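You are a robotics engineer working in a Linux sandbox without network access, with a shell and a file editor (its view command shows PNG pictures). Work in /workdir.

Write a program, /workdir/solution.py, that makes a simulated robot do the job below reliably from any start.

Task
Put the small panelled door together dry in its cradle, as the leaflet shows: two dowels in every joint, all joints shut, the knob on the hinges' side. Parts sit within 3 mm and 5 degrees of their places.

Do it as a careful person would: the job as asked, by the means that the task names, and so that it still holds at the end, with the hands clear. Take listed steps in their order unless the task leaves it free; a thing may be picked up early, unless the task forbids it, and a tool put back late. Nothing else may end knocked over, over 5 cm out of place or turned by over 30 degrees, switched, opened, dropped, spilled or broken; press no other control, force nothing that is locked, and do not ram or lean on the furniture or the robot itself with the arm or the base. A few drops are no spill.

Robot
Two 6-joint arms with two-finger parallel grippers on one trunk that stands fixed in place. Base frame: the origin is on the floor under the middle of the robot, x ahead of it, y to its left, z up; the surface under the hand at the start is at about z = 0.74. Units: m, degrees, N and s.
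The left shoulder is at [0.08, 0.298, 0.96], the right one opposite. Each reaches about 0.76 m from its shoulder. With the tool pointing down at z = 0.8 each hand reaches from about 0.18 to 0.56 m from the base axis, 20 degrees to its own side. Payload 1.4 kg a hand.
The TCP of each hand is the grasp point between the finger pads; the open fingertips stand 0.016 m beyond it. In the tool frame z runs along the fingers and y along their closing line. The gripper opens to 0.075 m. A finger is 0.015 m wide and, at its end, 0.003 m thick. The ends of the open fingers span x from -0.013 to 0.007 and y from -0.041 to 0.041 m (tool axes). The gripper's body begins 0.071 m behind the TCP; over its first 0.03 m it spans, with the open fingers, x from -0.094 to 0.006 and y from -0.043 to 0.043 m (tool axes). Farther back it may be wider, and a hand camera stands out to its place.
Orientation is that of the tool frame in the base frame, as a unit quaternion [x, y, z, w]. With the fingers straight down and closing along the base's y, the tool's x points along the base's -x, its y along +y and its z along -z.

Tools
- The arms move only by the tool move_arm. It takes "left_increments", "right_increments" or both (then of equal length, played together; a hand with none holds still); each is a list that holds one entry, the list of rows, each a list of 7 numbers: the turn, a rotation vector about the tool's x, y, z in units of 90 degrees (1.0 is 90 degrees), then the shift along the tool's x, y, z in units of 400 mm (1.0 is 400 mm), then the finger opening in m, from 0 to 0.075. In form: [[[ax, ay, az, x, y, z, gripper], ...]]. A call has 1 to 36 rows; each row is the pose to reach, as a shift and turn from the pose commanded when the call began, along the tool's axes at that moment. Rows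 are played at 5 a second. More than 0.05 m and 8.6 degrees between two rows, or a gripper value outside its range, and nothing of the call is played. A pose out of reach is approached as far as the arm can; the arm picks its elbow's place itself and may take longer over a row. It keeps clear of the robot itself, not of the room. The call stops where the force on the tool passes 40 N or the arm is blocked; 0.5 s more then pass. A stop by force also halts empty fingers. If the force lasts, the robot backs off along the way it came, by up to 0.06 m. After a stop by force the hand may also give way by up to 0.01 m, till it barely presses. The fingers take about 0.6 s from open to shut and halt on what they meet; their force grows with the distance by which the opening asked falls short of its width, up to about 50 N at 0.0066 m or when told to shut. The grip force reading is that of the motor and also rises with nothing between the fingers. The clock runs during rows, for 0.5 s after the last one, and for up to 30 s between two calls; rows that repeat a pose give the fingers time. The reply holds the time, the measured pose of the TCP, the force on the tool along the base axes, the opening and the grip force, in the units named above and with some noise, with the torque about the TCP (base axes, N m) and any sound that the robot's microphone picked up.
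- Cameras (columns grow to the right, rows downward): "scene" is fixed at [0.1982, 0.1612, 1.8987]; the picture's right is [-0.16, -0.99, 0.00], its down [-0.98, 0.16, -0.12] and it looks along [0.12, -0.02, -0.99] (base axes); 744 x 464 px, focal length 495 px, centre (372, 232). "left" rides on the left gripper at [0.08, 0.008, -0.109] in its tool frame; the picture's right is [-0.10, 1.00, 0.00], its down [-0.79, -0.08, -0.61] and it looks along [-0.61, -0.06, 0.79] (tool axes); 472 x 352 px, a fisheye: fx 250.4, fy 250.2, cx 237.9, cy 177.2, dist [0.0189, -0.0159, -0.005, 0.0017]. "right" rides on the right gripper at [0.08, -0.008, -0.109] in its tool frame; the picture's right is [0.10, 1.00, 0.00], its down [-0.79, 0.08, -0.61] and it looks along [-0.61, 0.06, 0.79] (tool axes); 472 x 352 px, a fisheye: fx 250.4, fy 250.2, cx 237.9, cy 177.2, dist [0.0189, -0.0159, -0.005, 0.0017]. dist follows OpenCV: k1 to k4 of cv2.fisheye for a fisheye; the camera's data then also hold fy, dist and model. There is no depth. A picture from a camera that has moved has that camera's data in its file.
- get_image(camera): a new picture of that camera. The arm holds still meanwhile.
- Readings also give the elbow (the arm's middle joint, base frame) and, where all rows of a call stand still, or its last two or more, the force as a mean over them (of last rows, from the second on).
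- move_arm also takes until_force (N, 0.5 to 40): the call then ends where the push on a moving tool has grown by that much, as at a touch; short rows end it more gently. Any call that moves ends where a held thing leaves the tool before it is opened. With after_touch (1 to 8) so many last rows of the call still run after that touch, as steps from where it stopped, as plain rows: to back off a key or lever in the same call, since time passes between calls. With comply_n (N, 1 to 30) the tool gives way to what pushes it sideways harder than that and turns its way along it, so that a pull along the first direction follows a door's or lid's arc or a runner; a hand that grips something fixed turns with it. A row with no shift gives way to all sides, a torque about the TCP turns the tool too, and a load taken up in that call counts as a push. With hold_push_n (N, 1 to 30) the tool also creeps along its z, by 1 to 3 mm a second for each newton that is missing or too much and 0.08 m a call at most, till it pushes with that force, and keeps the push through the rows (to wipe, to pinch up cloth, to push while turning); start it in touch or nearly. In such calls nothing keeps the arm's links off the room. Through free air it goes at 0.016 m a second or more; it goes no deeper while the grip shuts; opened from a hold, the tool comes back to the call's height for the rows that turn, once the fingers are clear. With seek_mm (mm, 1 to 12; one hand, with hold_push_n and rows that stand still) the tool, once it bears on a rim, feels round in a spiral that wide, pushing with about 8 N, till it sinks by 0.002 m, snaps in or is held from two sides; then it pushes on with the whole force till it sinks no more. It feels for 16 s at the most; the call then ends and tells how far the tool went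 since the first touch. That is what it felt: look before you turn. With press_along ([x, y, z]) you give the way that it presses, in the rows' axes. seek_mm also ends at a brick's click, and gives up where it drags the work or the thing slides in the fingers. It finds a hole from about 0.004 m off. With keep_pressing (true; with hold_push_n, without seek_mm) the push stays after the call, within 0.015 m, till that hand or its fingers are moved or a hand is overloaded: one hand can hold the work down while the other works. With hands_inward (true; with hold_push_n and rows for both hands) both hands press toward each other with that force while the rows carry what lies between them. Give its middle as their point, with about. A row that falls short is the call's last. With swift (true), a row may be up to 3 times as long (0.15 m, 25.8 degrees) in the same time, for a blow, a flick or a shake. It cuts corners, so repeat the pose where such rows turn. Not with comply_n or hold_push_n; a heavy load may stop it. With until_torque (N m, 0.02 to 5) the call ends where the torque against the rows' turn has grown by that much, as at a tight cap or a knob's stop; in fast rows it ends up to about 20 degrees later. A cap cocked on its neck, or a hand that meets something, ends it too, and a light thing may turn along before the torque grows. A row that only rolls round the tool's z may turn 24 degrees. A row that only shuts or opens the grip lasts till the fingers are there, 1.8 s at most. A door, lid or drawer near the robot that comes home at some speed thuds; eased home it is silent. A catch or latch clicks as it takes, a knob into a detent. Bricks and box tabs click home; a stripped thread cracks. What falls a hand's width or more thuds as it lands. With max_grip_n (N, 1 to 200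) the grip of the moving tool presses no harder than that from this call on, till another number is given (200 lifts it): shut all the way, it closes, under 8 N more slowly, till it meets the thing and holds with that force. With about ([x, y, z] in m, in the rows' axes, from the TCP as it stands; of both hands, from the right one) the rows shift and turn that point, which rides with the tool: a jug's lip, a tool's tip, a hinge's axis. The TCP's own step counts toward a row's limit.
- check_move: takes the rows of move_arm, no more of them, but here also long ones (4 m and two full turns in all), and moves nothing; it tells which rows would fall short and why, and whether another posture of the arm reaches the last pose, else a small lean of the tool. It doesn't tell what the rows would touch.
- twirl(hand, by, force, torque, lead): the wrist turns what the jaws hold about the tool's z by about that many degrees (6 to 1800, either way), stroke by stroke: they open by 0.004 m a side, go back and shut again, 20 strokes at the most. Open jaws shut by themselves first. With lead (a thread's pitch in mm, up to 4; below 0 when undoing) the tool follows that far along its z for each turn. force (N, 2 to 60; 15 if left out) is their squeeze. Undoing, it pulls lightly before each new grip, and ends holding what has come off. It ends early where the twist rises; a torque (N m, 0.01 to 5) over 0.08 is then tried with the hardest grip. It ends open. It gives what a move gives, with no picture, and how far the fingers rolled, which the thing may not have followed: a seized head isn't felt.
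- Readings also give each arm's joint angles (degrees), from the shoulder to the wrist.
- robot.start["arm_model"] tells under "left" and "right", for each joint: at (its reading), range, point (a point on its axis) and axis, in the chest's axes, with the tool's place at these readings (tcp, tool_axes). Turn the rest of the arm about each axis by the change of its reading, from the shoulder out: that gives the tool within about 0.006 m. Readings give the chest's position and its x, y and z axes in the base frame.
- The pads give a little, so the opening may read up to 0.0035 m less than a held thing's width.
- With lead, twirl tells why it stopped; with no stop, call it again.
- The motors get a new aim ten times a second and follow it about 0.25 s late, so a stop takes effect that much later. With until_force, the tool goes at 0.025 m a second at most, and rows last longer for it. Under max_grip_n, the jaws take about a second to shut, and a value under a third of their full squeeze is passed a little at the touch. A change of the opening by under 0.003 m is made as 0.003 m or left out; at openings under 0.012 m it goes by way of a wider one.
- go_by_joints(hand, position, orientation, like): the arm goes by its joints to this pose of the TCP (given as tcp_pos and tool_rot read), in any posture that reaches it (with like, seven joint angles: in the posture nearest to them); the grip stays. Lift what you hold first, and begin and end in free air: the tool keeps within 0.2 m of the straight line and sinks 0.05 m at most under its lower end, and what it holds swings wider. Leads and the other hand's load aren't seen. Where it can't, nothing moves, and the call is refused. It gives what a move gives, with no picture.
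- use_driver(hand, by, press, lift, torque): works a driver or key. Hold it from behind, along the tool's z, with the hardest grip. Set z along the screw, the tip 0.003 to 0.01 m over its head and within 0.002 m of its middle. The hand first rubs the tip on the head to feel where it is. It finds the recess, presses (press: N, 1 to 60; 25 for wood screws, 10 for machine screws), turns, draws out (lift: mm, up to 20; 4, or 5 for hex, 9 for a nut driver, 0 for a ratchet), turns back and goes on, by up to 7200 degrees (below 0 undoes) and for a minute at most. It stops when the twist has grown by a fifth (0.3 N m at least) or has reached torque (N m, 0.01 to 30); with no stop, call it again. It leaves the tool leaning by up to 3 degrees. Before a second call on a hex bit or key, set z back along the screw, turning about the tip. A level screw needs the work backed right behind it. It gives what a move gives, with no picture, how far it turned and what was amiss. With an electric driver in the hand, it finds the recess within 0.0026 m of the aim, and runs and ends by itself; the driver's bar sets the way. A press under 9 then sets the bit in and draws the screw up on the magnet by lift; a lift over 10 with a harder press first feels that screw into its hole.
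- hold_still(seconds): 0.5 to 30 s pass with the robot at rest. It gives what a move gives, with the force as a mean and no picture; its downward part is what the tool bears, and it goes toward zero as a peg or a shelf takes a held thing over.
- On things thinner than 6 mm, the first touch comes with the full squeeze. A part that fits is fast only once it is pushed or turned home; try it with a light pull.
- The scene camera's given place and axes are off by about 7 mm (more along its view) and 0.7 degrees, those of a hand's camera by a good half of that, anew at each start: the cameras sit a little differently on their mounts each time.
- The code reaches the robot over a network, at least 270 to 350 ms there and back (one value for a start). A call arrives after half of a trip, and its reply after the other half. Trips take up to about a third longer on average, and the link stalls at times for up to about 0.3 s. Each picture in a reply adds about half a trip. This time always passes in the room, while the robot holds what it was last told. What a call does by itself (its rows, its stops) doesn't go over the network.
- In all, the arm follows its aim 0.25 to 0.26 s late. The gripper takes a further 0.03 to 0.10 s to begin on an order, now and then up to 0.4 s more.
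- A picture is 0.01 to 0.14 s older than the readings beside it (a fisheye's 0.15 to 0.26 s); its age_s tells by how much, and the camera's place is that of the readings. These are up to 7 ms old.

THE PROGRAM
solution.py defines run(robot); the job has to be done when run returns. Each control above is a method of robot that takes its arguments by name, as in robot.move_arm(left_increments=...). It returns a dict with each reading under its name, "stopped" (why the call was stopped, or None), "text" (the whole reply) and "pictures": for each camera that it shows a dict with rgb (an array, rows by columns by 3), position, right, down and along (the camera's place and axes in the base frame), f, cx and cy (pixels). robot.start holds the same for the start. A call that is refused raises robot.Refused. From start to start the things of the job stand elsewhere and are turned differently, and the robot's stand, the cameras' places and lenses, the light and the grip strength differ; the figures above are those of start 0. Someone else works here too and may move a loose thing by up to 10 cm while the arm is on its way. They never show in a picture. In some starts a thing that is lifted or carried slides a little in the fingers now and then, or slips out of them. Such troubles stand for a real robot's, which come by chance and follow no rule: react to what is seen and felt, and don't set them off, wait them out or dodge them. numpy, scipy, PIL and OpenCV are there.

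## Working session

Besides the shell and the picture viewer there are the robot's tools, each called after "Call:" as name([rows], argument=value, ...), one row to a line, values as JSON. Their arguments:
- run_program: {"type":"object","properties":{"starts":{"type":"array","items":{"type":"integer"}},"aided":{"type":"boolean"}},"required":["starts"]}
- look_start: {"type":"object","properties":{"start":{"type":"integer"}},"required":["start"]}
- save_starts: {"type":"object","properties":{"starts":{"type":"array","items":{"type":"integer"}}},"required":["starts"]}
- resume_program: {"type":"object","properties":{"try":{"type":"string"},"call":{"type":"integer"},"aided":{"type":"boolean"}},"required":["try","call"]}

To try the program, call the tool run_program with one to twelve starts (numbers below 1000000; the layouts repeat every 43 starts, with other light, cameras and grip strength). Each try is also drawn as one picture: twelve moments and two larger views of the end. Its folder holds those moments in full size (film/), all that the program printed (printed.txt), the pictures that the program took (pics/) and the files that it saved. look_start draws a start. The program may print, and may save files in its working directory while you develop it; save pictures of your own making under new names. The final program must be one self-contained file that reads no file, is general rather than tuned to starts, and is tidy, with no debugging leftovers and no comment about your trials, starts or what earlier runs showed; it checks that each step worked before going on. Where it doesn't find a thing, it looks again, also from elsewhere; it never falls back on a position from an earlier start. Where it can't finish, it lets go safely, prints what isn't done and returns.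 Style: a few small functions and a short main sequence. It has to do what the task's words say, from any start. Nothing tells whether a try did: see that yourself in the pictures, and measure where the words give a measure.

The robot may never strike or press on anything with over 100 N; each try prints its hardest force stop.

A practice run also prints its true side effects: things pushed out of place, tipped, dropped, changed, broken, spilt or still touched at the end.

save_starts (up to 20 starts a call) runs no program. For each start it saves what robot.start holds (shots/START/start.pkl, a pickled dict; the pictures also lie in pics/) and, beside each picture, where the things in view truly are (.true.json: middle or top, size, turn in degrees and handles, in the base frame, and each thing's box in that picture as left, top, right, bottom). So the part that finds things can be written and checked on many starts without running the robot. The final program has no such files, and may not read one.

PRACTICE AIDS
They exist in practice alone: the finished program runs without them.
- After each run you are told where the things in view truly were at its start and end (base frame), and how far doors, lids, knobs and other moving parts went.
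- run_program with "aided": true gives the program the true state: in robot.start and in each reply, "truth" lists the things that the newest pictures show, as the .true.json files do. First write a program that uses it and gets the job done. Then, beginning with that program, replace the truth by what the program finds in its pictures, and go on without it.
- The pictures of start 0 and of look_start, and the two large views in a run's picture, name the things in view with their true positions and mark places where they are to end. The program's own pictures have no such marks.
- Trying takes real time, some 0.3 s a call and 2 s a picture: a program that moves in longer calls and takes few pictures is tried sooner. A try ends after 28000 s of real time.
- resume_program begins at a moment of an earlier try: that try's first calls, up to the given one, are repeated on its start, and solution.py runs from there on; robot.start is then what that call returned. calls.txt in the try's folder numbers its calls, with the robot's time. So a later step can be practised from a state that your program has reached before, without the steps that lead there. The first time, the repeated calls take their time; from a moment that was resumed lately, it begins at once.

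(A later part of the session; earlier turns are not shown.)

```bash
cd /workdir && cat src/b_see.py src/c_hand.py
```

```text
# ---------------------------------------------------------------- pictures

class View:
    """A picture with its camera's pose T, and the gripper that shows in it."""

    def __init__(self, picture, T, gripper):
        self.rgb, self.T, self.gripper = np.asarray(picture['rgb']), T, gripper
        self.focal = np.array([picture['f'], picture['fy']])
        self.centre = np.array([picture['cx'], picture['cy']])
        self.fisheye = picture['dist']

    @property
    def eye(self):
        return self.T[:3, 3]

    def move(self, T):
        """Gives the camera another pose; its gripper goes with it."""
        self.gripper.T = T @ inv(self.T) @ self.gripper.T
        self.T = T

    @cached_property
    def tones(self):
        """Brightness and red minus blue, in linear light."""
        light = cv2.GaussianBlur((self.rgb.astype(np.float32) / 255 + 0.02) ** 2, (0, 0), 0.6)
        return np.dstack([light.mean(-1), 1.3 * (light[..., 0] - light[..., 2])])

    @cached_property
    def warmth(self):
        """Near zero on the blue table, a third on grey things and over a half on wood."""
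        colour = cv2.GaussianBlur(self.rgb.astype(np.float32), (0, 0), 0.7) + 6
        warmth = np.log(colour[..., 0] / colour[..., 2])
        return warmth - min(np.percentile(warmth, 8), -0.2)

    def strange_wood(self, known):
        """One where wood shows on the table that belongs to no known thing."""
        table = np.zeros(self.warmth.shape, np.uint8)
        cv2.fillPoly(table, [self.project(rectangle(-251, 411, -601, 598, 0, 20)[:, :3]).astype(np.int32)], 1)
        for thing in known:
            outline = cv2.convexHull(self.project(thing.points()).round().astype(np.int32))
            cv2.fillPoly(table, [outline], 0)
            cv2.polylines(table, [outline], True, 0, 3)
        return table * (self.warmth > 0.5)

    def misses(self, thing, things):
        """Does bare table show where a thing should?"""
        points = (0.7 * thing.points() + 0.3 * thing.at)[::1 + len(thing.shape.points) // 60]
        seen = self.clear(points, [t for t in things if t is not thing])
        blue = cv2.erode((self.warmth < 0.15).astype(np.uint8), np.ones((7, 7)))
        return seen.mean() > 0.4 and sample(blue, self.project(points[seen])).mean() > 0.5

    def slopes(self, leeway):
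        """Eight pictures, one under the other: how surely an edge of each direction lies within so many pixels."""
        du, dv = np.gradient(self.tones, axis=(1, 0))
        slopes = np.dstack([length(du * np.cos(a) + dv * np.sin(a)) for a in np.arange(8) * np.pi / 8])
        steepest = slopes.max(-1, keepdims=True) + 1e-9
        slopes = np.clip(8 * steepest / self.tones[..., :1] ** 0.75 - 0.4, 0, 1) * (slopes / steepest) ** 6
        slopes = cv2.dilate(slopes.astype(np.float32), np.ones((2 * leeway - 1,) * 2))
        slopes = cv2.GaussianBlur(slopes, (0, 0), leeway / 2)
        return np.vstack(np.moveaxis(105 + 150 * slopes - 105 * slopes.mean(-1, keepdims=True), -1, 0)).round().astype(np.uint8)

    def match(self, uv, run, slopes):
        """How well edges run by these pixels in these directions."""
        layer = np.round(np.arctan2(run[..., 0], -run[..., 1]) / np.pi * 8) % 8
        return (sample(slopes, uv + layer[..., None] * (0, len(self.rgb))) / 150 - 0.7) * self.shows(uv)

    def project(self, points, T=None):
        T = self.T if T is None else T
        local = (points - T[..., None, :3, 3]) @ T[..., :3, :3]
        off_axis = np.maximum(np.hypot(local[..., 0], local[..., 1]), 1e-9)
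        angle = np.minimum(np.arctan2(off_axis, local[..., 2]), 1.5)
        radius = angle * np.polyval([*self.fisheye[::-1], 1], angle ** 2)
        return local[..., :2] * (radius / off_axis)[..., None] * self.focal + self.centre

    def shows(self, uv):
        inside = np.all((uv > 4) & (uv < np.array(self.rgb.shape[1::-1]) - 5), axis=-1)
        return inside & (length(uv - self.centre) < 255)

    def clear(self, points, things):
        """Which points the view shows, past these things and its own gripper."""
        clear = self.shows(self.project(points))
        solids = np.concatenate([self.gripper.shape.seen @ inv(self.gripper.T)] + [t.solids() for t in things])
        points = points[clear]
        points = points + (self.eye - points) * (2.5 * MM / length(self.eye - points))[:, None]
        clear[clear] = ~hidden(self.eye, points, solids, 0.8 * MM)
        return clear

    def open_edges(self, thing, others):
        """The thing's edge samples that this view can see."""
        edges = thing.edges(self.eye)
        if thing.kind == 'gripper':
            return edges
        return edges[self.clear(edges[:, :3], [t for t in others if t is not thing])]

    def find_edges(self, points, directions, reach):
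        """Per edge sample: pixels that it moves across per metre, pixels to the edge found, and its strength."""
        uv = self.project(points)
        rates = np.stack([self.project(points + 1e-4 * axis) - uv for axis in np.eye(3)], -1) / 1e-4
        along = (rates @ directions[..., None])[..., 0]
        along /= length(along)[:, None] + 1e-9
        across, steps = along[:, ::-1] * [1, -1], np.arange(-reach - 1, reach + 1.01, 0.5)
        strip = uv[:, None] + steps[:, None] * across[:, None]
        profile = sum(sample(self.tones, strip + k * along[:, None], cv2.INTER_CUBIC) for k in (-1, 0, 1)) / 3
        slope = 4 * length(profile[:, 2:] - profile[:, :-2]) / profile[..., 0].mean(1)[:, None].clip(1e-3) ** 0.75
        before, here, after, steps = slope[:, :-2], slope[:, 1:-1], slope[:, 2:], steps[2:-2]
        peaks = here * ((here >= before) & (here > after))
        best = np.arange(len(uv)), (np.minimum(peaks, 1 + 0.2 * peaks) * np.exp(-1.5 * (steps / reach) ** 2)).argmax(1)
        fine = (before - after)[best] / np.minimum((before - 2 * here + after)[best], -1e-6)
        return (across[:, None] @ rates)[:, 0], steps[best[1]] + 0.25 * fine.clip(-1, 1), peaks[best]


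def sample(image, uv, how=cv2.INTER_LINEAR):
    if not uv.size:
        return np.zeros(uv.shape[:-1] + image.shape[2:])
    rows = np.resize(uv.astype(np.float32), (uv.size // 1024 + 1, 512, 2))
    found = cv2.remap(image, rows, None, how, borderMode=cv2.BORDER_REPLICATE)
    return found.reshape(-1, *image.shape[2:])[:uv.size // 2].reshape(uv.shape[:-1] + image.shape[2:])


@dataclass
class Fit:
    move: np.ndarray
    information: np.ndarray
    support: float
    samples: int


def spread(*sigmas):
    """Standard deviations of a pose, from three in mm and three in degrees."""
    return np.maximum(np.array(sigmas, float), 1e-3) * ([MM] * 3 + [DEG] * 3)


def align(group, views, others, sigma, pivot=None, reaches=(4, 3, 2, 1.5), radius=np.inf, move=np.eye(4)):
    """Finds how a group of things must move for its edges to fit the views: by about sigma, in the pivot's axes.

    Only the edges within a radius of the pivot count. They are first sought where the given move takes them.
    """
    pivot = group[0].T if pivot is None else pivot
    seen = [(view, np.vstack([view.open_edges(thing, others) for thing in group])) for view in views]
    seen = [(view, edges[near]) for view, edges in seen if (near := length(edges[:, :3] - pivot[:3, 3]) < radius).any()]
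    x = untwist(inv(pivot) @ move @ pivot)
    if not seen:
        return Fit(move, np.zeros((6, 6)), 0.0, 0)
    for reach in reaches:
        found = []
        for view, edges in seen:
            points = carry(move, edges[:, :3])
            rates, gap, strength = view.find_edges(points, edges[:, 3:] @ move[:3, :3].T, reach)
            turning = np.cross(points - carry(pivot, x[:3]), rates)
            found.append(np.c_[rates @ pivot[:3, :3], turning @ pivot[:3, :3], gap, strength])
        found = np.vstack(found)
        J, gap, trust = found[:, :6], found[:, 6], np.clip(2 * found[:, 7] - 0.4, 0, 1)
        step = np.zeros(6)
        for width in (0.8, 0.5, 0.3, 0.25):
            weight = 4 * trust / (1 + ((gap - J @ step) / (width * reach)) ** 2) ** 2
            information = J.T @ (weight[:, None] * J)
            step = np.linalg.solve(information + np.diag(sigma ** -2.0), J.T @ (weight * gap) - x / sigma ** 2)
        x += step
        move = pivot @ twist(x) @ inv(pivot)
    return Fit(move, information, np.mean(trust * (abs(gap - J @ step) < 0.6)), len(gap))


def locate(view, landmarks, others, sigma, reaches=(4, 3, 2, 1.5)):
    """Corrects a view's pose by the edges of things whose places are known."""
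    fit = align(landmarks, [view], others, sigma, view.T, reaches)
    view.move(inv(fit.move) @ view.T)
    return fit


CRADLE = [Thing('cradle', np.eye(4)), Thing('hinge stile', pose(p=(0, 0, 22.5 * MM)))]


def search(view, edges, pivot, doubt):
    """The move that lays edges best on a picture's, among random mixtures of the rows of doubt in the pivot's axes."""
    edges = edges[::1 + len(edges) // 300]
    run = view.project(edges[:, :3] + 1e-4 * edges[:, 3:]) - view.project(edges[:, :3])
    random, mixtures = np.random.default_rng(0), np.zeros((1, len(doubt)))
    for count, scale, leeway in ((1500, 1.3, 5), (500, 0.35, 4), (350, 0.2, 2), (250, 0.1, 1)):
        mixtures = np.resize(mixtures, (count * len(doubt), len(doubt)))
        mixtures[30:] += scale * random.normal(size=mixtures[30:].shape)
        moves = pivot @ twists(mixtures @ doubt) @ inv(pivot)
        slopes = view.slopes(leeway)
        score = np.concatenate([view.match(view.project(carry(part, edges[:, :3])), run, slopes).mean(1)
                                for part in np.array_split(moves, 3 * len(doubt))])
        order = np.argsort(0.003 * (mixtures ** 2).sum(1) - score)[:30]
        mixtures = mixtures[order]
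    return moves[order[0]]


def camera_pose(picture):
    axes = np.array([picture['right'], picture['down'], picture['along']]).T
    return pose(Rotation.from_matrix(axes).as_matrix(), picture['position'])


# ---------------------------------------------------------------- a hand

# The model of an arm: foot (6), joint zeros (6), bending per N m (6), play (6), camera on its mount (6).
MODEL_GUESS = np.r_[0, 0, 0, 0, -0.8, 0, np.zeros(6), 0.05, 0.03, 0.05, 0.62, 0.75, 0.35, -0.12, 0, 0, 0, -0.03, 0, np.zeros(6)] * DEG
MODEL_SPREAD = np.r_[spread(60, 90, 3, 0.3, 0.5, 2), np.array([0.01, 2, 2, 2, 3, 1.5]) * DEG,
                     np.array([0.001, 0.05, 0.08, 0.3, 0.3, 0.1, 0.05, 0.02, 0.02, 0.03, 0.06, 0.06]) * DEG,
                     spread(4, 4, 9, 0.5, 0.5, 0.5)]
BENCH_GUESS = pose(p=(0.47, 0.08, 0.74))
JOINT_SCATTER = np.array([0.06, 0.03, 0.04, 0.07, 0.12, 0.15]) * DEG
PLAY = 0.14 * DEG
STIFFNESS = np.array([80, 80, 80, 10, 10, 10])
DESCENT_BIAS = np.array([0, 0.4, 0, 0, 0, 0]) * DEG
FLEX = np.array([0.05, 0.05, 0.07, 0.4, 0.6, 0.35]) * DEG


class Hand:
    """An arm with its gripper and camera. Its readings are turned into true poses by a model fitted to pictures."""

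    def __init__(self, robot, side):
        self.robot, self.side, self.sign = robot, side, 1 if side == 'left' else -1
        self.foot = pose(p=(0.06, 0.3 * self.sign, 0.96))
        self.stand, self.spread = inv(BENCH_GUESS) @ self.foot, MODEL_SPREAD
        self.mount = pose(rz(self.sign * 5.65 * DEG)) @ pose(ry(-37.75 * DEG) @ rz(90 * DEG), (0.0804, 0, -0.1094))
        self.model, self.sightings, self.finger_fits = MODEL_GUESS, {}, []
        self.opening, self.lag, self.strain, self.q = 0.075, np.zeros(6), np.zeros(6), None
        self.load, self.tip, self.bias = None, np.zeros(3), DESCENT_BIAS
        self.read(robot.start)
        self.aim = self.q

    def read(self, reply):
        R = Rotation.from_quat(reply[f'{self.side}_tool_rot']).as_matrix()
        self.stands_at(pose(R, reply[f'{self.side}_tcp_pos']))
        self.reply, self.gap = reply, reply[f'{self.side}_opening']
        self.force = np.array(reply.get(f'{self.side}_mean force', reply[f'{self.side}_wrist_force']))

    def stands_at(self, reading):
        q = inverse(inv(self.foot) @ reading)
        if self.q is not None:
            self.lag = np.clip(self.lag + (q - self.q) / PLAY, -1, 1)
        self.q = q

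    @staticmethod
    def bend(model, torques, lag):
        """True joint angles less the read ones."""
        return model[6:12] + model[12:18] * torques + model[18:24] * lag

    @property
    def base(self):
        return self.stand @ twist(self.model[:6])

    @property
    def camera(self):
        return self.mount @ twist(self.model[24:])

    def tool_at(self, q):
        return self.base @ forward(q + self.bend(self.model, weight_torques(q), self.lag) + FLEX * self.strain)

    @property
    def tool(self):
        return self.tool_at(self.q)

    def joints_for(self, T):
        """The readings at which the tool truly has this pose."""
        q = inverse(inv(self.base) @ T)
        return q - self.bend(self.model, weight_torques(q), self.lag) - FLEX * self.strain

    def within_reach(self, T, pivot, most=50):
        """The readings for a pose that leans about a pivot as little as the arm needs, and that lean in degrees."""
        axis = np.cross(pivot - self.base[:3, 3], UP)
        for lean in sorted(np.arange(-most, most + 0.1, 0.5), key=abs):
            q = self.joints_for(turned(T, pivot, axis / length(axis) * lean * DEG))
            if room(q) > 1.5 * DEG:
                return q, abs(lean)
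        return None, np.inf

    def near(self, T):
        """The readings for a pose, leaning about the tip of what it holds if need be."""
        q, _ = self.within_reach(T, carry(T, self.tip))
        if q is None:
            raise NoWay(f'the {self.side} arm does not reach there')
        return q

    def gripper(self, T=None, opening=None):
        opening = self.gap if opening is None else opening
        return Thing('gripper', self.tool if T is None else T, round(opening / MM))

    def body(self, T, opening=None):
        """The gripper with the tool at a pose, and what it holds or else how it is at another opening."""
        return [self.gripper(T), Thing(self.load.kind, T @ self.load.T) if self.load else self.gripper(T, opening)]

    def lowest(self, T):
        return min(part.points()[:, 2].min() for part in self.body(T))

    def call(self, control, **arguments):
        try:
            self.read(getattr(self.robot, control)(**arguments))
        except self.robot.Refused as refusal:
            raise Trouble(f'the robot refused a move: {refusal}') from None
        if self.load and self.opening == 0 and self.gap < 2 * MM:
            kind, self.load, self.tip = self.load.kind, None, np.zeros(3)
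            self.aim = self.q
            raise Trouble(f'the {kind} has slipped from the fingers')
        if self.reply['stopped']:
            self.aim, self.strain = self.q, np.zeros(6)
            raise Stopped(f"the {self.side} arm was stopped: {self.reply['stopped']}")

    def play_rows(self, aims, step=0.048):
        """Moves through these joint angles, one row each, or more where they lie over a step apart."""
        joints, turn = [self.aim], min(step / 0.15, 8.4 * DEG)
        for aim in aims:
            way = offset(forward(joints[-1]), forward(aim))
            joints += list(np.linspace(joints[-1], aim, 2 + int(max(length(way[:3]) / step, length(way[3:]) / turn)))[1:])
        for first in range(1, len(joints), 36):
            back = inv(forward(self.aim))
            rows = [untwist(back @ forward(q)) for q in joints[first:first + 36]]
            rows = [[*map(float, row[3:] / (90 * DEG)), *map(float, row[:3] / 0.4), float(self.opening)] for row in rows]
            self.call('move_arm', **{f'{self.side}_increments': [rows]})
            self.aim = joints[first:first + 36][-1]

    def travel(self, waypoints, step=0.04, rest=1):
        """Moves by the joints through the waypoints, in rows of at most step that ease in and out."""
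        path, self.bias = [self.aim], DESCENT_BIAS
        if not waypoints:
            return
        for q in waypoints:
            path += list(np.linspace(path[-1], q, 5)[1:])
        poses = [forward(q) for q in path]
        moves = np.array([offset(a, b) for a, b in zip(poses, poses[1:])])
        need = np.r_[0, np.cumsum(np.maximum(length(moves[:, :3]) / step, length(moves[:, 3:]) / (8 * DEG)) + 1e-6)]
        share = np.linspace(0, 1, int(1.3 * need[-1]) + 2)[1:]
        share -= 0.29 * np.sin(2 * np.pi * share) / (2 * np.pi)
        joints = np.array([np.interp(share * need[-1], need, column) for column in np.array(path).T]).T
        self.play_rows(list(joints) + [path[-1]] * rest)

    def glide(self, poses, step=8 * MM):
        """Moves slowly through poses that lie close together."""
        self.play_rows([self.near(T) + self.bias for T in [*poses, poses[-1]]], step)

    def steer(self, T, heights):
        """Comes down through heights in mm over a pose, and corrects the aim each time for sag and friction."""
        for height in heights:
            q = self.near(shifted(T, height * MM * UP))
            self.glide([shifted(T, height * MM * UP)])
            self.bias = self.bias + 0.5 * (q - self.q)
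            log('      steer', height, (carry(self.tool, self.tip) - carry(self.tool_at(q), self.tip)) / MM, (self.q - q) / DEG)  # DEV

    def lower(self, T):
        """Comes down to a pose in ever smaller steps."""
        top = self.above(T) / MM
        self.steer(T, [top - 8, top - 14, *np.linspace(top - 14, 8, 1 + int(np.ceil((top - 22) / 13)))[1:], 4])
        for height in (1.5, 0, -0.5, -1):
            if self.above(T) > 0.8 * MM:
                self.steer(T, [height])

    def relax(self):
        """Stops pushing."""
        if self.strain.any():
            self.strain = np.zeros(6)
            self.play_rows(list(np.linspace(self.aim, self.q, 6)[1:]))

    def press(self, T, force, sways=()):
        """Pushes the tip down with a force, at the height it has come to, and otherwise keeps to a pose.

        The joints are soft, so each is aimed as far ahead as its share of the push bends it. The sways are
        rotation vectors by which the tool rocks meanwhile. Returns how far above its place the tip then is.
        """
        level = shifted(T, (self.above(T) - 0.04 * MM * force) * UP)
        tip = carry(level, self.tip)
        self.strain = force * (np.array([UP, np.cross(tip - level[:3, 3], UP)]) @ self.base[:3, :3]).ravel() @ jacobian(self.q)
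        aims = [self.near(turned(level, tip, sway)) - self.strain / STIFFNESS for sway in [0 * UP, *sways]]
        count = 2 + int(abs(aims[0] - self.aim).max() / (3 * DEG))
        with suppress(Stopped):
            self.play_rows([*np.linspace(self.aim, aims[0], count + 1)[1:], *aims[1:], aims[0], aims[0]])
        log('  press', force, len(sways), (carry(self.tool, self.tip) - carry(T, self.tip)) / MM, offset(T, self.tool)[3:] / DEG, self.force)  # DEV
        return self.above(T)

    def above(self, T):
        """How much higher the tip is than it would be at a pose."""
        return (carry(self.tool, self.tip) - carry(T, self.tip))[2]

    def go_by_joints(self, q):
        T = self.foot @ forward(q)
        self.call('go_by_joints', hand=self.side, position=T[:3, 3].tolist(),
                  orientation=Rotation.from_matrix(T[:3, :3]).as_quat().tolist())
        self.aim = q

    def parked(self):
        return inverse(pose(pointing(self.sign * 60 * DEG, 0), (0.08, 0.19 * self.sign, 0.04)))

    def set_opening(self, opening):
        self.opening = float(opening)
        self.play_rows([self.aim] * 2)

    def picture(self):
        picture = self.robot.get_image(camera=self.side)['pictures'][self.side]
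        self.stands_at(camera_pose(picture) @ inv(self.mount))
        view = View(picture, self.tool @ self.camera, self.gripper())
        view.stance = (*self.q, *weight_torques(self.q), *self.lag)
        return view

    def stands_beside(self, other):
        """Takes the bench's place over from the other arm."""
        self.stand = shifted(self.stand, other.model[:3] * (1, 1, 0))
        self.spread = np.r_[15 * MM, 15 * MM, MODEL_SPREAD[2:]]

    def predict(self, model, stance):
        """The poses of tool and camera that a model tells for the joints' readings, torques and lag."""
        q, torques, lag = np.reshape(stance, (3, 6))
        tool = self.stand @ twist(model[:6]) @ forward(q + self.bend(model, torques, lag))
        return tool, tool @ self.mount @ twist(model[24:])

    def expect(self, view):
        view.gripper.T, view.T = self.predict(self.model, view.stance)

    def fit_fingers(self, view):
        """Notes where the fingers show, which tells how the camera sits on its mount."""
        self.expect(view)
        fingers = Thing('gripper', view.gripper.T, view.gripper.opening)
        if not self.finger_fits:
            edges = fingers.shape.edges
            rim = 1.5 * MM * np.outer(np.sign(edges[:, 1] * edges[:, 0]), (0, 1, 0))
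            outside, inside = (carry(fingers.T, edges[:, :3] + side * rim) for side in (1, -1))
            light = cv2.GaussianBlur(np.log(view.rgb.max(-1).astype(np.float32) + 10), (0, 0), 1)
            shifts = product(range(-12, 13, 2), range(-12, 13, 2), range(-27, 28, 3))
            poses = np.array([view.T @ pose(p=np.array(shift) * MM) for shift in shifts])
            lit = [sample(light, view.project(p, poses)).mean(1) for p in (outside, inside)]
            fingers.T = view.T @ inv(poses[np.argmax(lit[0] - lit[1])]) @ fingers.T
        fit = align([fingers], [view], [], spread(5, 5, 9, 0.4, 0.4, 0.4), view.T)
        if fit.support > 0.65:
            self.finger_fits.append((inv(fit.move @ fingers.T) @ view.T, np.linalg.cholesky(fit.information / 4 + np.eye(6)).T))

    def sight(self, view, door):
        """Looks for the cradle in a view, as widely as the model is in doubt, and keeps what shows for the model."""
        self.expect(view)
        scatter = np.kron(np.eye(2), self.base[:3, :3]) @ jacobian(view.stance[:6])
        scatter[:3] += np.cross(scatter[3:].T, view.eye - view.gripper.at).T
        scatter = np.kron(np.eye(2), view.T[:3, :3].T) @ scatter * JOINT_SCATTER
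        doubt = [100 * untwist(inv(view.T) @ self.predict(self.model + row / 100, view.stance)[1]) for row in self.doubts]
        doubt = np.vstack([doubt, scatter.T])
        sigma = length(doubt.T)
        unsure = length(sigma[3:]) > 1 * DEG
        edges = np.vstack([view.open_edges(thing, door) for thing in CRADLE])
        if len(edges) < (250 if unsure else 30):
            return
        if unsure:
            view.move(inv(search(view, edges, view.T, np.linalg.cholesky(doubt.T @ doubt).T)) @ view.T)
        reaches = (4, 3, 3, 2, 1.5)
        fit = locate(view, CRADLE, door, np.minimum(2 * sigma, spread(15, 15, 15, 3, 3, 3)), reaches)
        log('  sight', sigma / UNIT, round(fit.support, 2), fit.samples)  # DEV
        if fit.support < (0.72 if unsure else 0.6):
            return self.expect(view)
        scatter = 2 * np.linalg.inv(fit.information + np.eye(6)) + scatter @ scatter.T
        self.sightings[view.stance] = view.T, np.linalg.inv(np.linalg.cholesky(scatter))

    def refit(self):
        def misfit(model):
            parts = [weight @ untwist(inv(T) @ self.predict(model, stance)[1])
                     for stance, (T, weight) in self.sightings.items()]
            parts += [weight @ untwist(inv(T) @ self.mount @ twist(model[24:])) for T, weight in self.finger_fits]
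            parts = [part / (1 + part @ part / 20) ** 0.25 for part in parts]
            return np.concatenate([*parts, (model - MODEL_GUESS) / self.spread])
        fit = least_squares(misfit, self.model, x_scale=MODEL_SPREAD, max_nfev=10)
        self.model = fit.x
        self.doubts = np.linalg.inv(np.linalg.cholesky(fit.jac.T @ fit.jac))

    def learn(self, view, door):
        """Fits the model anew, also to where the fingers and the cradle show in this view."""
        self.fit_fingers(view)
        self.refit()
        self.sight(view, door)
        self.refit()

    def review(self, views, door):
        """Goes over the views once more with the model as it now is."""
        for view in views:
            self.sight(view, door)
        self.refit()
        if len(self.sightings) < 3 or not self.finger_fits:
            raise Trouble(f'the {self.side} camera does not show the cradle well enough')
        for view in views:
            self.sight(view, door)
```

```bash
cd /workdir && cat src/d_survey.py src/e_find.py
```

```text
# ---------------------------------------------------------------- the survey

HEADROOM = 0.165
# Where each hand looks from: a point on the bench, and the tool's yaw, pitch and roll in degrees.
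LOOKOUTS = {
    'left': [((0, 0), (-25, -10, 0)), ((0, -60), (-90, -5, 0)), ((0, 30), (-85, -15, 25)), ((-90, 60), (-50, -15, -12)),
             ((0, 20), (70, -25, 0)), ((60, 200), (0, 5, 10)), ((150, 120), (-35, 20, 0)),
             ((-60, 300), (-70, -15, -10)), ((-100, 330), (10, -25, 0)), ((120, 430), (20, 20, 0)),
             ((100, 300), (85, -10, -30)), ((-80, 470), (75, 0, 0)), ((60, 480), (60, 15, 0))],
    'right': [((0, -160), (20, -10, 0)), ((0, -60), (90, -5, 0)), ((20, -60), (85, -20, -25)),
              ((-90, -150), (45, -15, 12)), ((0, -330), (80, -20, -20)), ((150, -120), (35, 20, 0)),
              ((80, -280), (0, 5, -10)), ((-80, -380), (-15, -25, 0)), ((80, -480), (-25, 15, 0)),
              ((30, -330), (-80, -20, 20)), ((-100, -470), (-75, 0, 0)), ((30, -500), (-55, 10, 0))],
}


def lookout(hand, target, angles):
    """A pose that aims the camera at a point of the bench from above all things, or as near to that as the arm gets."""
    R, height = pointing(*angles * DEG), HEADROOM + 15 * MM
    sight = R @ (-0.5, 0, 0.866)
    eye = np.array([*target, 0]) * MM + sight * (height + 0.12) / sight[2]
    place = eye - R @ hand.mount[:3, 3]
    place[2] = max(place[2], height - (gripper_shape(75).points @ R[2]).min())
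    outward = (place - hand.base[:3, 3]) * (1, 1, 0)
    for back in sorted(np.arange(-0.2, 0.4, 0.01), key=abs):
        T = pose(R, place - back * outward / length(outward))
        if room(q := hand.joints_for(T)) > 4 * DEG and length(forward(q)[:2, 3]) > 0.15:
            return T
    raise NoWay(f'the {hand.side} arm does not reach its lookout')


# ---------------------------------------------------------------- finding things

class Space:
    """The cells above the table through which the views don't see its blue, and that no known thing fills."""
    CELL, CORNER, SIZE = 2.5 * MM, np.array([-252.5, -602.5, 5]) * MM, (230, 481, 24)

    def __init__(self, views, known):
        self.views, self.known, self.cells = views, [], np.indices(self.SIZE, np.int16).reshape(3, -1).T
        votes, self.slopes = np.zeros(len(self.cells), np.uint8), lru_cache(None)(View.slopes)
        for view in views:
            votes += self.look_up(view, view.warmth < 0.15)
            self.cells, votes = self.cells[votes < 2], votes[votes < 2]
        for thing in known:
            self.add(thing)

    def at_cells(self, measure):
        """A measure of points, taken at each cell."""
        parts = np.array_split(self.cells, 1 + len(self.cells) // 40000)
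        return np.concatenate([measure(part * self.CELL + self.CORNER) for part in parts])

    def look_up(self, view, mask):
        """What a mask over a view holds at each cell."""
        mask = mask.astype(np.uint8)
        return self.at_cells(lambda points: sample(mask, uv := view.project(points), cv2.INTER_NEAREST) * view.shows(uv))

    def add(self, thing):
        self.known.append(thing)
        self.cells = self.cells[self.at_cells(lambda points: distance(thing.solids(), points) > MM)]

    def guesses(self, kind, rests, least):
        """Of poses with these rotations and heights, those that strange wood fills best and surrounds least."""
        shape, wood = SHAPES[kind], np.zeros(self.SIZE, np.float32)
        votes = sum(self.look_up(view, view.strange_wood(self.known)) for view in self.views)
        wood[tuple(self.cells.T)] = 1 if kind == 'leaflet' else np.minimum(0.2 + votes / 10, 1)
        probes = np.random.default_rng(0).uniform(shape.points.min(0) - 0.01, shape.points.max(0) + 0.01, (20000, 3))
        depth = distance(shape.solids, probes)
        core, halo = probes[(depth < -2 * MM) & (depth > -0.01)], probes[(depth > 4 * MM) & (depth < 9 * MM)]
        rows, small = [], kind == 'dowel'
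        for k, (R, z) in enumerate(rests):
            cells = self.cells[self.cells[:, 2] == round(((z if small else 0.012) - self.CORNER[2]) / self.CELL)]
            cells = (cells if small else cells[~(cells[:, :2] % 2).any(1)]) * (1, 1, 0)
            shares = []
            for points in (core, halo):
                points = points @ R.T + (z - self.CORNER[2]) * UP
                points = points[(points[:, 2] > -2 * MM) & (points[:, 2] < (0.055 if small else 0.018))][:40]
                indices = (np.ravel_multi_index((cells + step).T, self.SIZE, 'clip') for step in np.round(points / self.CELL).astype(int))
                shares.append(sum(wood.flat[index] for index in indices) / len(points))
            fill, places = shares[0] - 0.6 * shares[1], cells * self.CELL + (*self.CORNER[:2], z)
            rows.append(np.c_[fill, np.full(len(cells), k), places][fill > least])
        rows = np.vstack(rows)
        rows = rows[np.argsort(-rows[:, 0])[:60000 if small else 2000]]
        poses = np.array([pose(R) for R, _ in rests])[rows[:, 1].astype(int)]
        poses[:, :3, 3] = rows[:, 2:]
        best = np.flatnonzero(self.borne(poses) | (not small))[:9000]
        match = np.concatenate([self.rate(kind, part, 1 if small else 3) for part in np.array_split(poses[best], 4)])
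        return poses[best][np.argsort(-least * rows[best, 0] - match)]

    def borne(self, poses):
        """Which of these dowels don't stand upright in the air or in a solid thing."""
        feet, borne = poses[:, :3, 3] - 20 * MM * UP, abs(poses[:, 2, 2]) < np.cos(7 * DEG)
        for thing in self.known:
            gap = distance(thing.solids(), feet + 2.5 * MM * UP)
            borne |= (distance(thing.solids(), feet - 2.5 * MM * UP) < 0) & ((gap > 0) | (thing.kind == 'rack'))
        return borne | (feet[:, 2] < 2.5 * MM)

    def rate(self, kind, poses, leeway):
        """How well the upper edges of a shape match the views at each of many poses."""
        edges, small = SHAPES[kind].edges[SHAPES[kind].edges[:, 2] > -12 * MM], kind == 'dowel'
        edges = edges[::1 + len(edges) // 50]
        total, count = 0, 2
        for view in self.views:
            turned = facing(kind, poses, view.eye)
            uv = view.project(carry(turned, edges[:, :3]))
            run = view.project(carry(turned, edges[:, :3] + 1e-4 * edges[:, 3:])) - uv
            match, weight = view.match(uv, run, self.slopes(view, leeway)).mean(1), view.shows(uv).mean(1)
            if small:
                tops = carry(turned, [(0, 0, 17 * MM)])[:, 0]
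                weight = view.clear(tops, self.known) * np.minimum(1, (0.3 / length(view.eye - tops)) ** 2)
                match *= weight * (sample(view.warmth, view.project(tops)) > 0.6)
            total, count = total + match, count + weight
        return total / count

    def best_fit(self, kind, T):
        """A thing fitted to the views from this pose and from the likeliest ones near it, with its support."""
        freedom = spread(3, 3, 3, 8, 8, 8) if kind == 'dowel' else spread(5, 5, 0, 0, 0, 8 if kind.endswith('rail') else 2)
        best, random = (0, Thing(kind, T)), np.random.default_rng(0)
        for _ in range(4):
            thing = Thing(kind, T)
            for reaches in ((4, 3, 3), (3, 2, 1.5)):
                fit = refine(thing, self.views, self.known, freedom, reaches)
            best = max(best, (fit.support * (fit.samples > 80), thing), key=lambda pair: pair[0])
            if not 0.25 < best[0] < 0.68 or not self.plausible(best[1]):
                break
            centre = pose(p=best[1].at)
            near = centre @ twists(0.7 * freedom * random.normal(size=(400, 6))) @ inv(centre) @ best[1].T
            T = near[np.argmax(self.rate(kind, near, 1))]
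        return best

    def find(self, kind, rests, total, wood=0.3, support=0.45):
        """Looks for things of a kind until so many are known; returns the new ones."""
        found, missing = [], total - sum(thing.kind.endswith(kind) for thing in self.known)
        poses = self.guesses(kind, rests, wood) if missing > 0 else []
        for _ in range(missing + 6):
            if len(found) == missing or not len(poses):
                break
            score, thing = self.best_fit(kind, poses[0])
            good = score > support and self.plausible(thing)
            log('   ', kind, thing.at / MM, 'tilt %.0f' % (np.arccos(abs(thing.T[2, 2]).clip(0, 1)) / DEG), round(score, 2), 0, self.rate(kind, thing.T[None], 1)[0], good)  # DEV
            if good:
                found.append(thing)
                self.add(thing)
                poses = poses[distance(thing.solids(), poses[:, :3, 3]) > 4.5 * MM]
            else:
                poses = poses[length(poses[:, :3, 3] - poses[0, :3, 3]) > 7 * MM]
        return found

    def plausible(self, thing):
        body = 0.8 * thing.points() + 0.2 * thing.at
        depth = min(np.percentile(distance(t.solids(), body), 50 if t.kind == 'rack' else 10) for t in self.known)
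        return depth > 0 and (thing.kind != 'dowel' or self.borne(thing.T[None]) & (self.rate('dowel', thing.T[None], 1) > 0.16))


def refine(thing, views, others, sigma, reaches=(4, 3, 2, 1.5)):
    """Moves a thing to where the views show it, by about sigma in the bench's axes."""
    fit = align([thing], views, others, sigma, pose(p=thing.at), reaches)
    thing.T = fit.move @ thing.T
    return fit


def resting(kind, yaws, R=np.eye(3)):
    """Rotations and heights of a shape that rests on the table."""
    return [(rz(yaw * DEG) @ R, -(SHAPES[kind].points @ R[2]).min()) for yaw in yaws]


HALF_TURN = pose(rz(np.pi))
UPRIGHT_DOWELS = [(np.eye(3), z * MM) for z in (20, 26, 30, 42)]
FALLEN_DOWELS = resting('dowel', range(0, 180, 15), ry(90 * DEG)) + [
    (rz(yaw * DEG) @ ry(tilt * DEG), z * MM) for tilt, heights in ((70, (12, 20, 28)), (50, (15, 22, 30)), (25, (20, 28)))
    for z in heights for yaw in range(0, 360, 20)]
FALLEN_RAILS = resting('rail', range(0, 180, 6), ry(90 * DEG)) + resting('rail', range(0, 180, 6), rx(90 * DEG))


def groove_shade(rail, side, shift, views, others):
    """How much darker than beside it a rail is where it may have a groove, if that lies aside by a shift in mm."""
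    spots = np.array([(shift, side * 22, z) for z in (-55, 55)] + [(shift, side * 25, z) for z in (-20, 10, 40)]) * MM
    normals = np.array([-UP, UP] + [(0, side, 0)] * 3) @ rail.T[:3, :3].T
    rows = [carry(rail.T, spots + (x * MM, 0, 0)) for x in (-7, 0, 7)]
    shade, count = 0, 1e-9
    for view in views:
        sight = view.eye - rows[1]
        weight = (normals * sight).sum(1).clip(0) ** 2 / length(sight) ** 6
        weight *= np.all([view.clear(row, [t for t in others if t is not rail]) for row in rows], axis=0)
        one, middle, other = (sample(view.tones, view.project(row))[:, 0] for row in rows)
        shade, count = shade + weight @ (1 - middle / np.minimum(one, other)).clip(-0.2), count + weight.sum()
    return shade / count


def note_grooves(rail, views, others):
    """Notes for both narrow sides of a rail the darkest groove that has been seen there."""
    shades = [max(groove_shade(rail, side, shift, views, others) for shift in (-2.5, 0, 2.5)) for side in (1, -1)]
    log('    grooves', np.array(shades))  # DEV
    rail.shades = np.maximum(rail.shades, shades)


def name_rails(rails, door):
    """The rail whose sides are most alike is the middle one; the others are turned to have the groove along their y."""
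    middle = max(rails, key=lambda rail: min(rail.shades) - max(rail.shades) / 2, default=None)
    for rail in rails:
        rail.kind = 'middle rail' if rail is middle and RAILS[1] not in door else 'end rail'
        if rail.shades[1] > rail.shades[0]:
            rail.T, rail.shades = rail.T @ HALF_TURN, rail.shades[::-1]


def square_up(dowel):
    """Turns a dowel about its axis so that its y is level; one that about stands or lies is taken to do so."""
    axis = dowel.T[:3, 2] * np.copysign(1, dowel.T[2, 2])
    tilt = np.arccos(min(axis[2], 1))
    tilt = 0 if tilt < 7 * DEG else 90 * DEG if tilt > 83 * DEG else tilt
    lying = tilt == 90 * DEG and dowel.at[2] < 8 * MM
    dowel.T = pose(rz(np.arctan2(axis[1], axis[0])) @ ry(tilt), (*dowel.at[:2], 5 * MM if lying else dowel.at[2]))


def take_stock(views, door, earlier):
    """The loose things that the views show. Those known from earlier are first sought where they were."""
    space = Space(views, door)
    for thing in earlier:
        support, found = space.best_fit(thing.kind, thing.T)
        thing = replace(thing, T=found.T)
        gone = sum(view.misses(thing, space.known) for view in views) > 1
        log('    earlier', thing.kind, thing.at / MM, round(support, 2), gone)  # DEV
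        if support > 0.35 and not gone and space.plausible(thing):
            space.add(thing)
    space.find('leaflet', resting('leaflet', range(-20, 21, 2)), 1)
    space.find('rack', resting('rack', range(0, 180, 3)), 1)
    for stile in space.find('knob stile', resting('knob stile', range(0, 360, 2)), 1):
        knobs = [carry(stile.T, [(side * 27 * MM, y * MM, 0) for y in (-5, 0, 5)]) for side in (-1, 1)]
        seen = [sum((sample(view.warmth, view.project(knob)) > 0.15) | ~view.clear(knob, []) for view in views) for knob in knobs]
        log('    knob', seen)  # DEV
        if seen[1].sum() > seen[0].sum():
            stile.T = stile.T @ HALF_TURN
    space.find('stand', resting('stand', range(0, 180, 3)), 1)
    for stand, side in product([t for t in space.known if t.kind == 'stand'], (-1, 1)):
        panel = Thing('panel', stand.T @ pose(p=(0, side * 60 * MM, 52 * MM)))
        fit = refine(panel, views, space.known, spread(2, 2, 0.3, 1, 1, 1))
        log('    panel', round(fit.support, 2), fit.samples)  # DEV
        if fit.support > 0.35 and all(length(panel.at - t.at) > 20 * MM for t in space.known):
            space.add(panel)
    space.find('rail', resting('rail', range(0, 180, 10)), 3)
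    space.find('rail', FALLEN_RAILS, 3)
    for rests, wood, support in ((UPRIGHT_DOWELS, 0.05, 0.55), (FALLEN_DOWELS, 0.45, 0.33), (UPRIGHT_DOWELS, 0.3, 0.55)):
        space.find('dowel', rests, 12, wood, support)
    loose = space.known[len(door):]
    for thing in loose:
        if thing.family == 'rail':
            note_grooves(thing, views, space.known)
        elif thing.kind == 'dowel':
            square_up(thing)
    name_rails([thing for thing in loose if thing.family == 'rail'], door)
    return loose


def seen_in_door(part, views, things):
    """A part of the door as the views show it: as it should be if they hardly show it, None if it is gone."""
    seen, pivot = Thing(part.kind, part.T), pose(p=part.at)
    others = [seen if t is part else t for t in things]
    view = max(views, key=lambda view: len(view.open_edges(seen, others)))
    edges = view.open_edges(seen, others)
    if len(edges) < 12:
        return seen
    rise, tilt = {'panel': (15, 0.2), 'stile': (10, 2)}.get(part.family, (5, 0.2))
    move = search(view, edges, pivot, np.diag(spread(0, 0, rise, tilt, 0, 0))[2:4])
    sigma = spread(0.5, 0.5, 10, tilt, 0.2, 0.3)
    fit = max((align([seen], views, others, sigma, pivot, move=move) for move in (np.eye(4), move)),
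              key=lambda fit: fit.support - 0.1 * (abs(fit.move[2, 3]) > 2 * MM))
    seen.T = fit.move @ seen.T
    log('  seen', part.kind, part.at[1:] / MM, round(move[2, 3] / MM, 1), offset(part.T, seen.T) / UNIT, round(fit.support, 2), fit.samples)  # DEV
    return seen if fit.support > 0.2 else None
```

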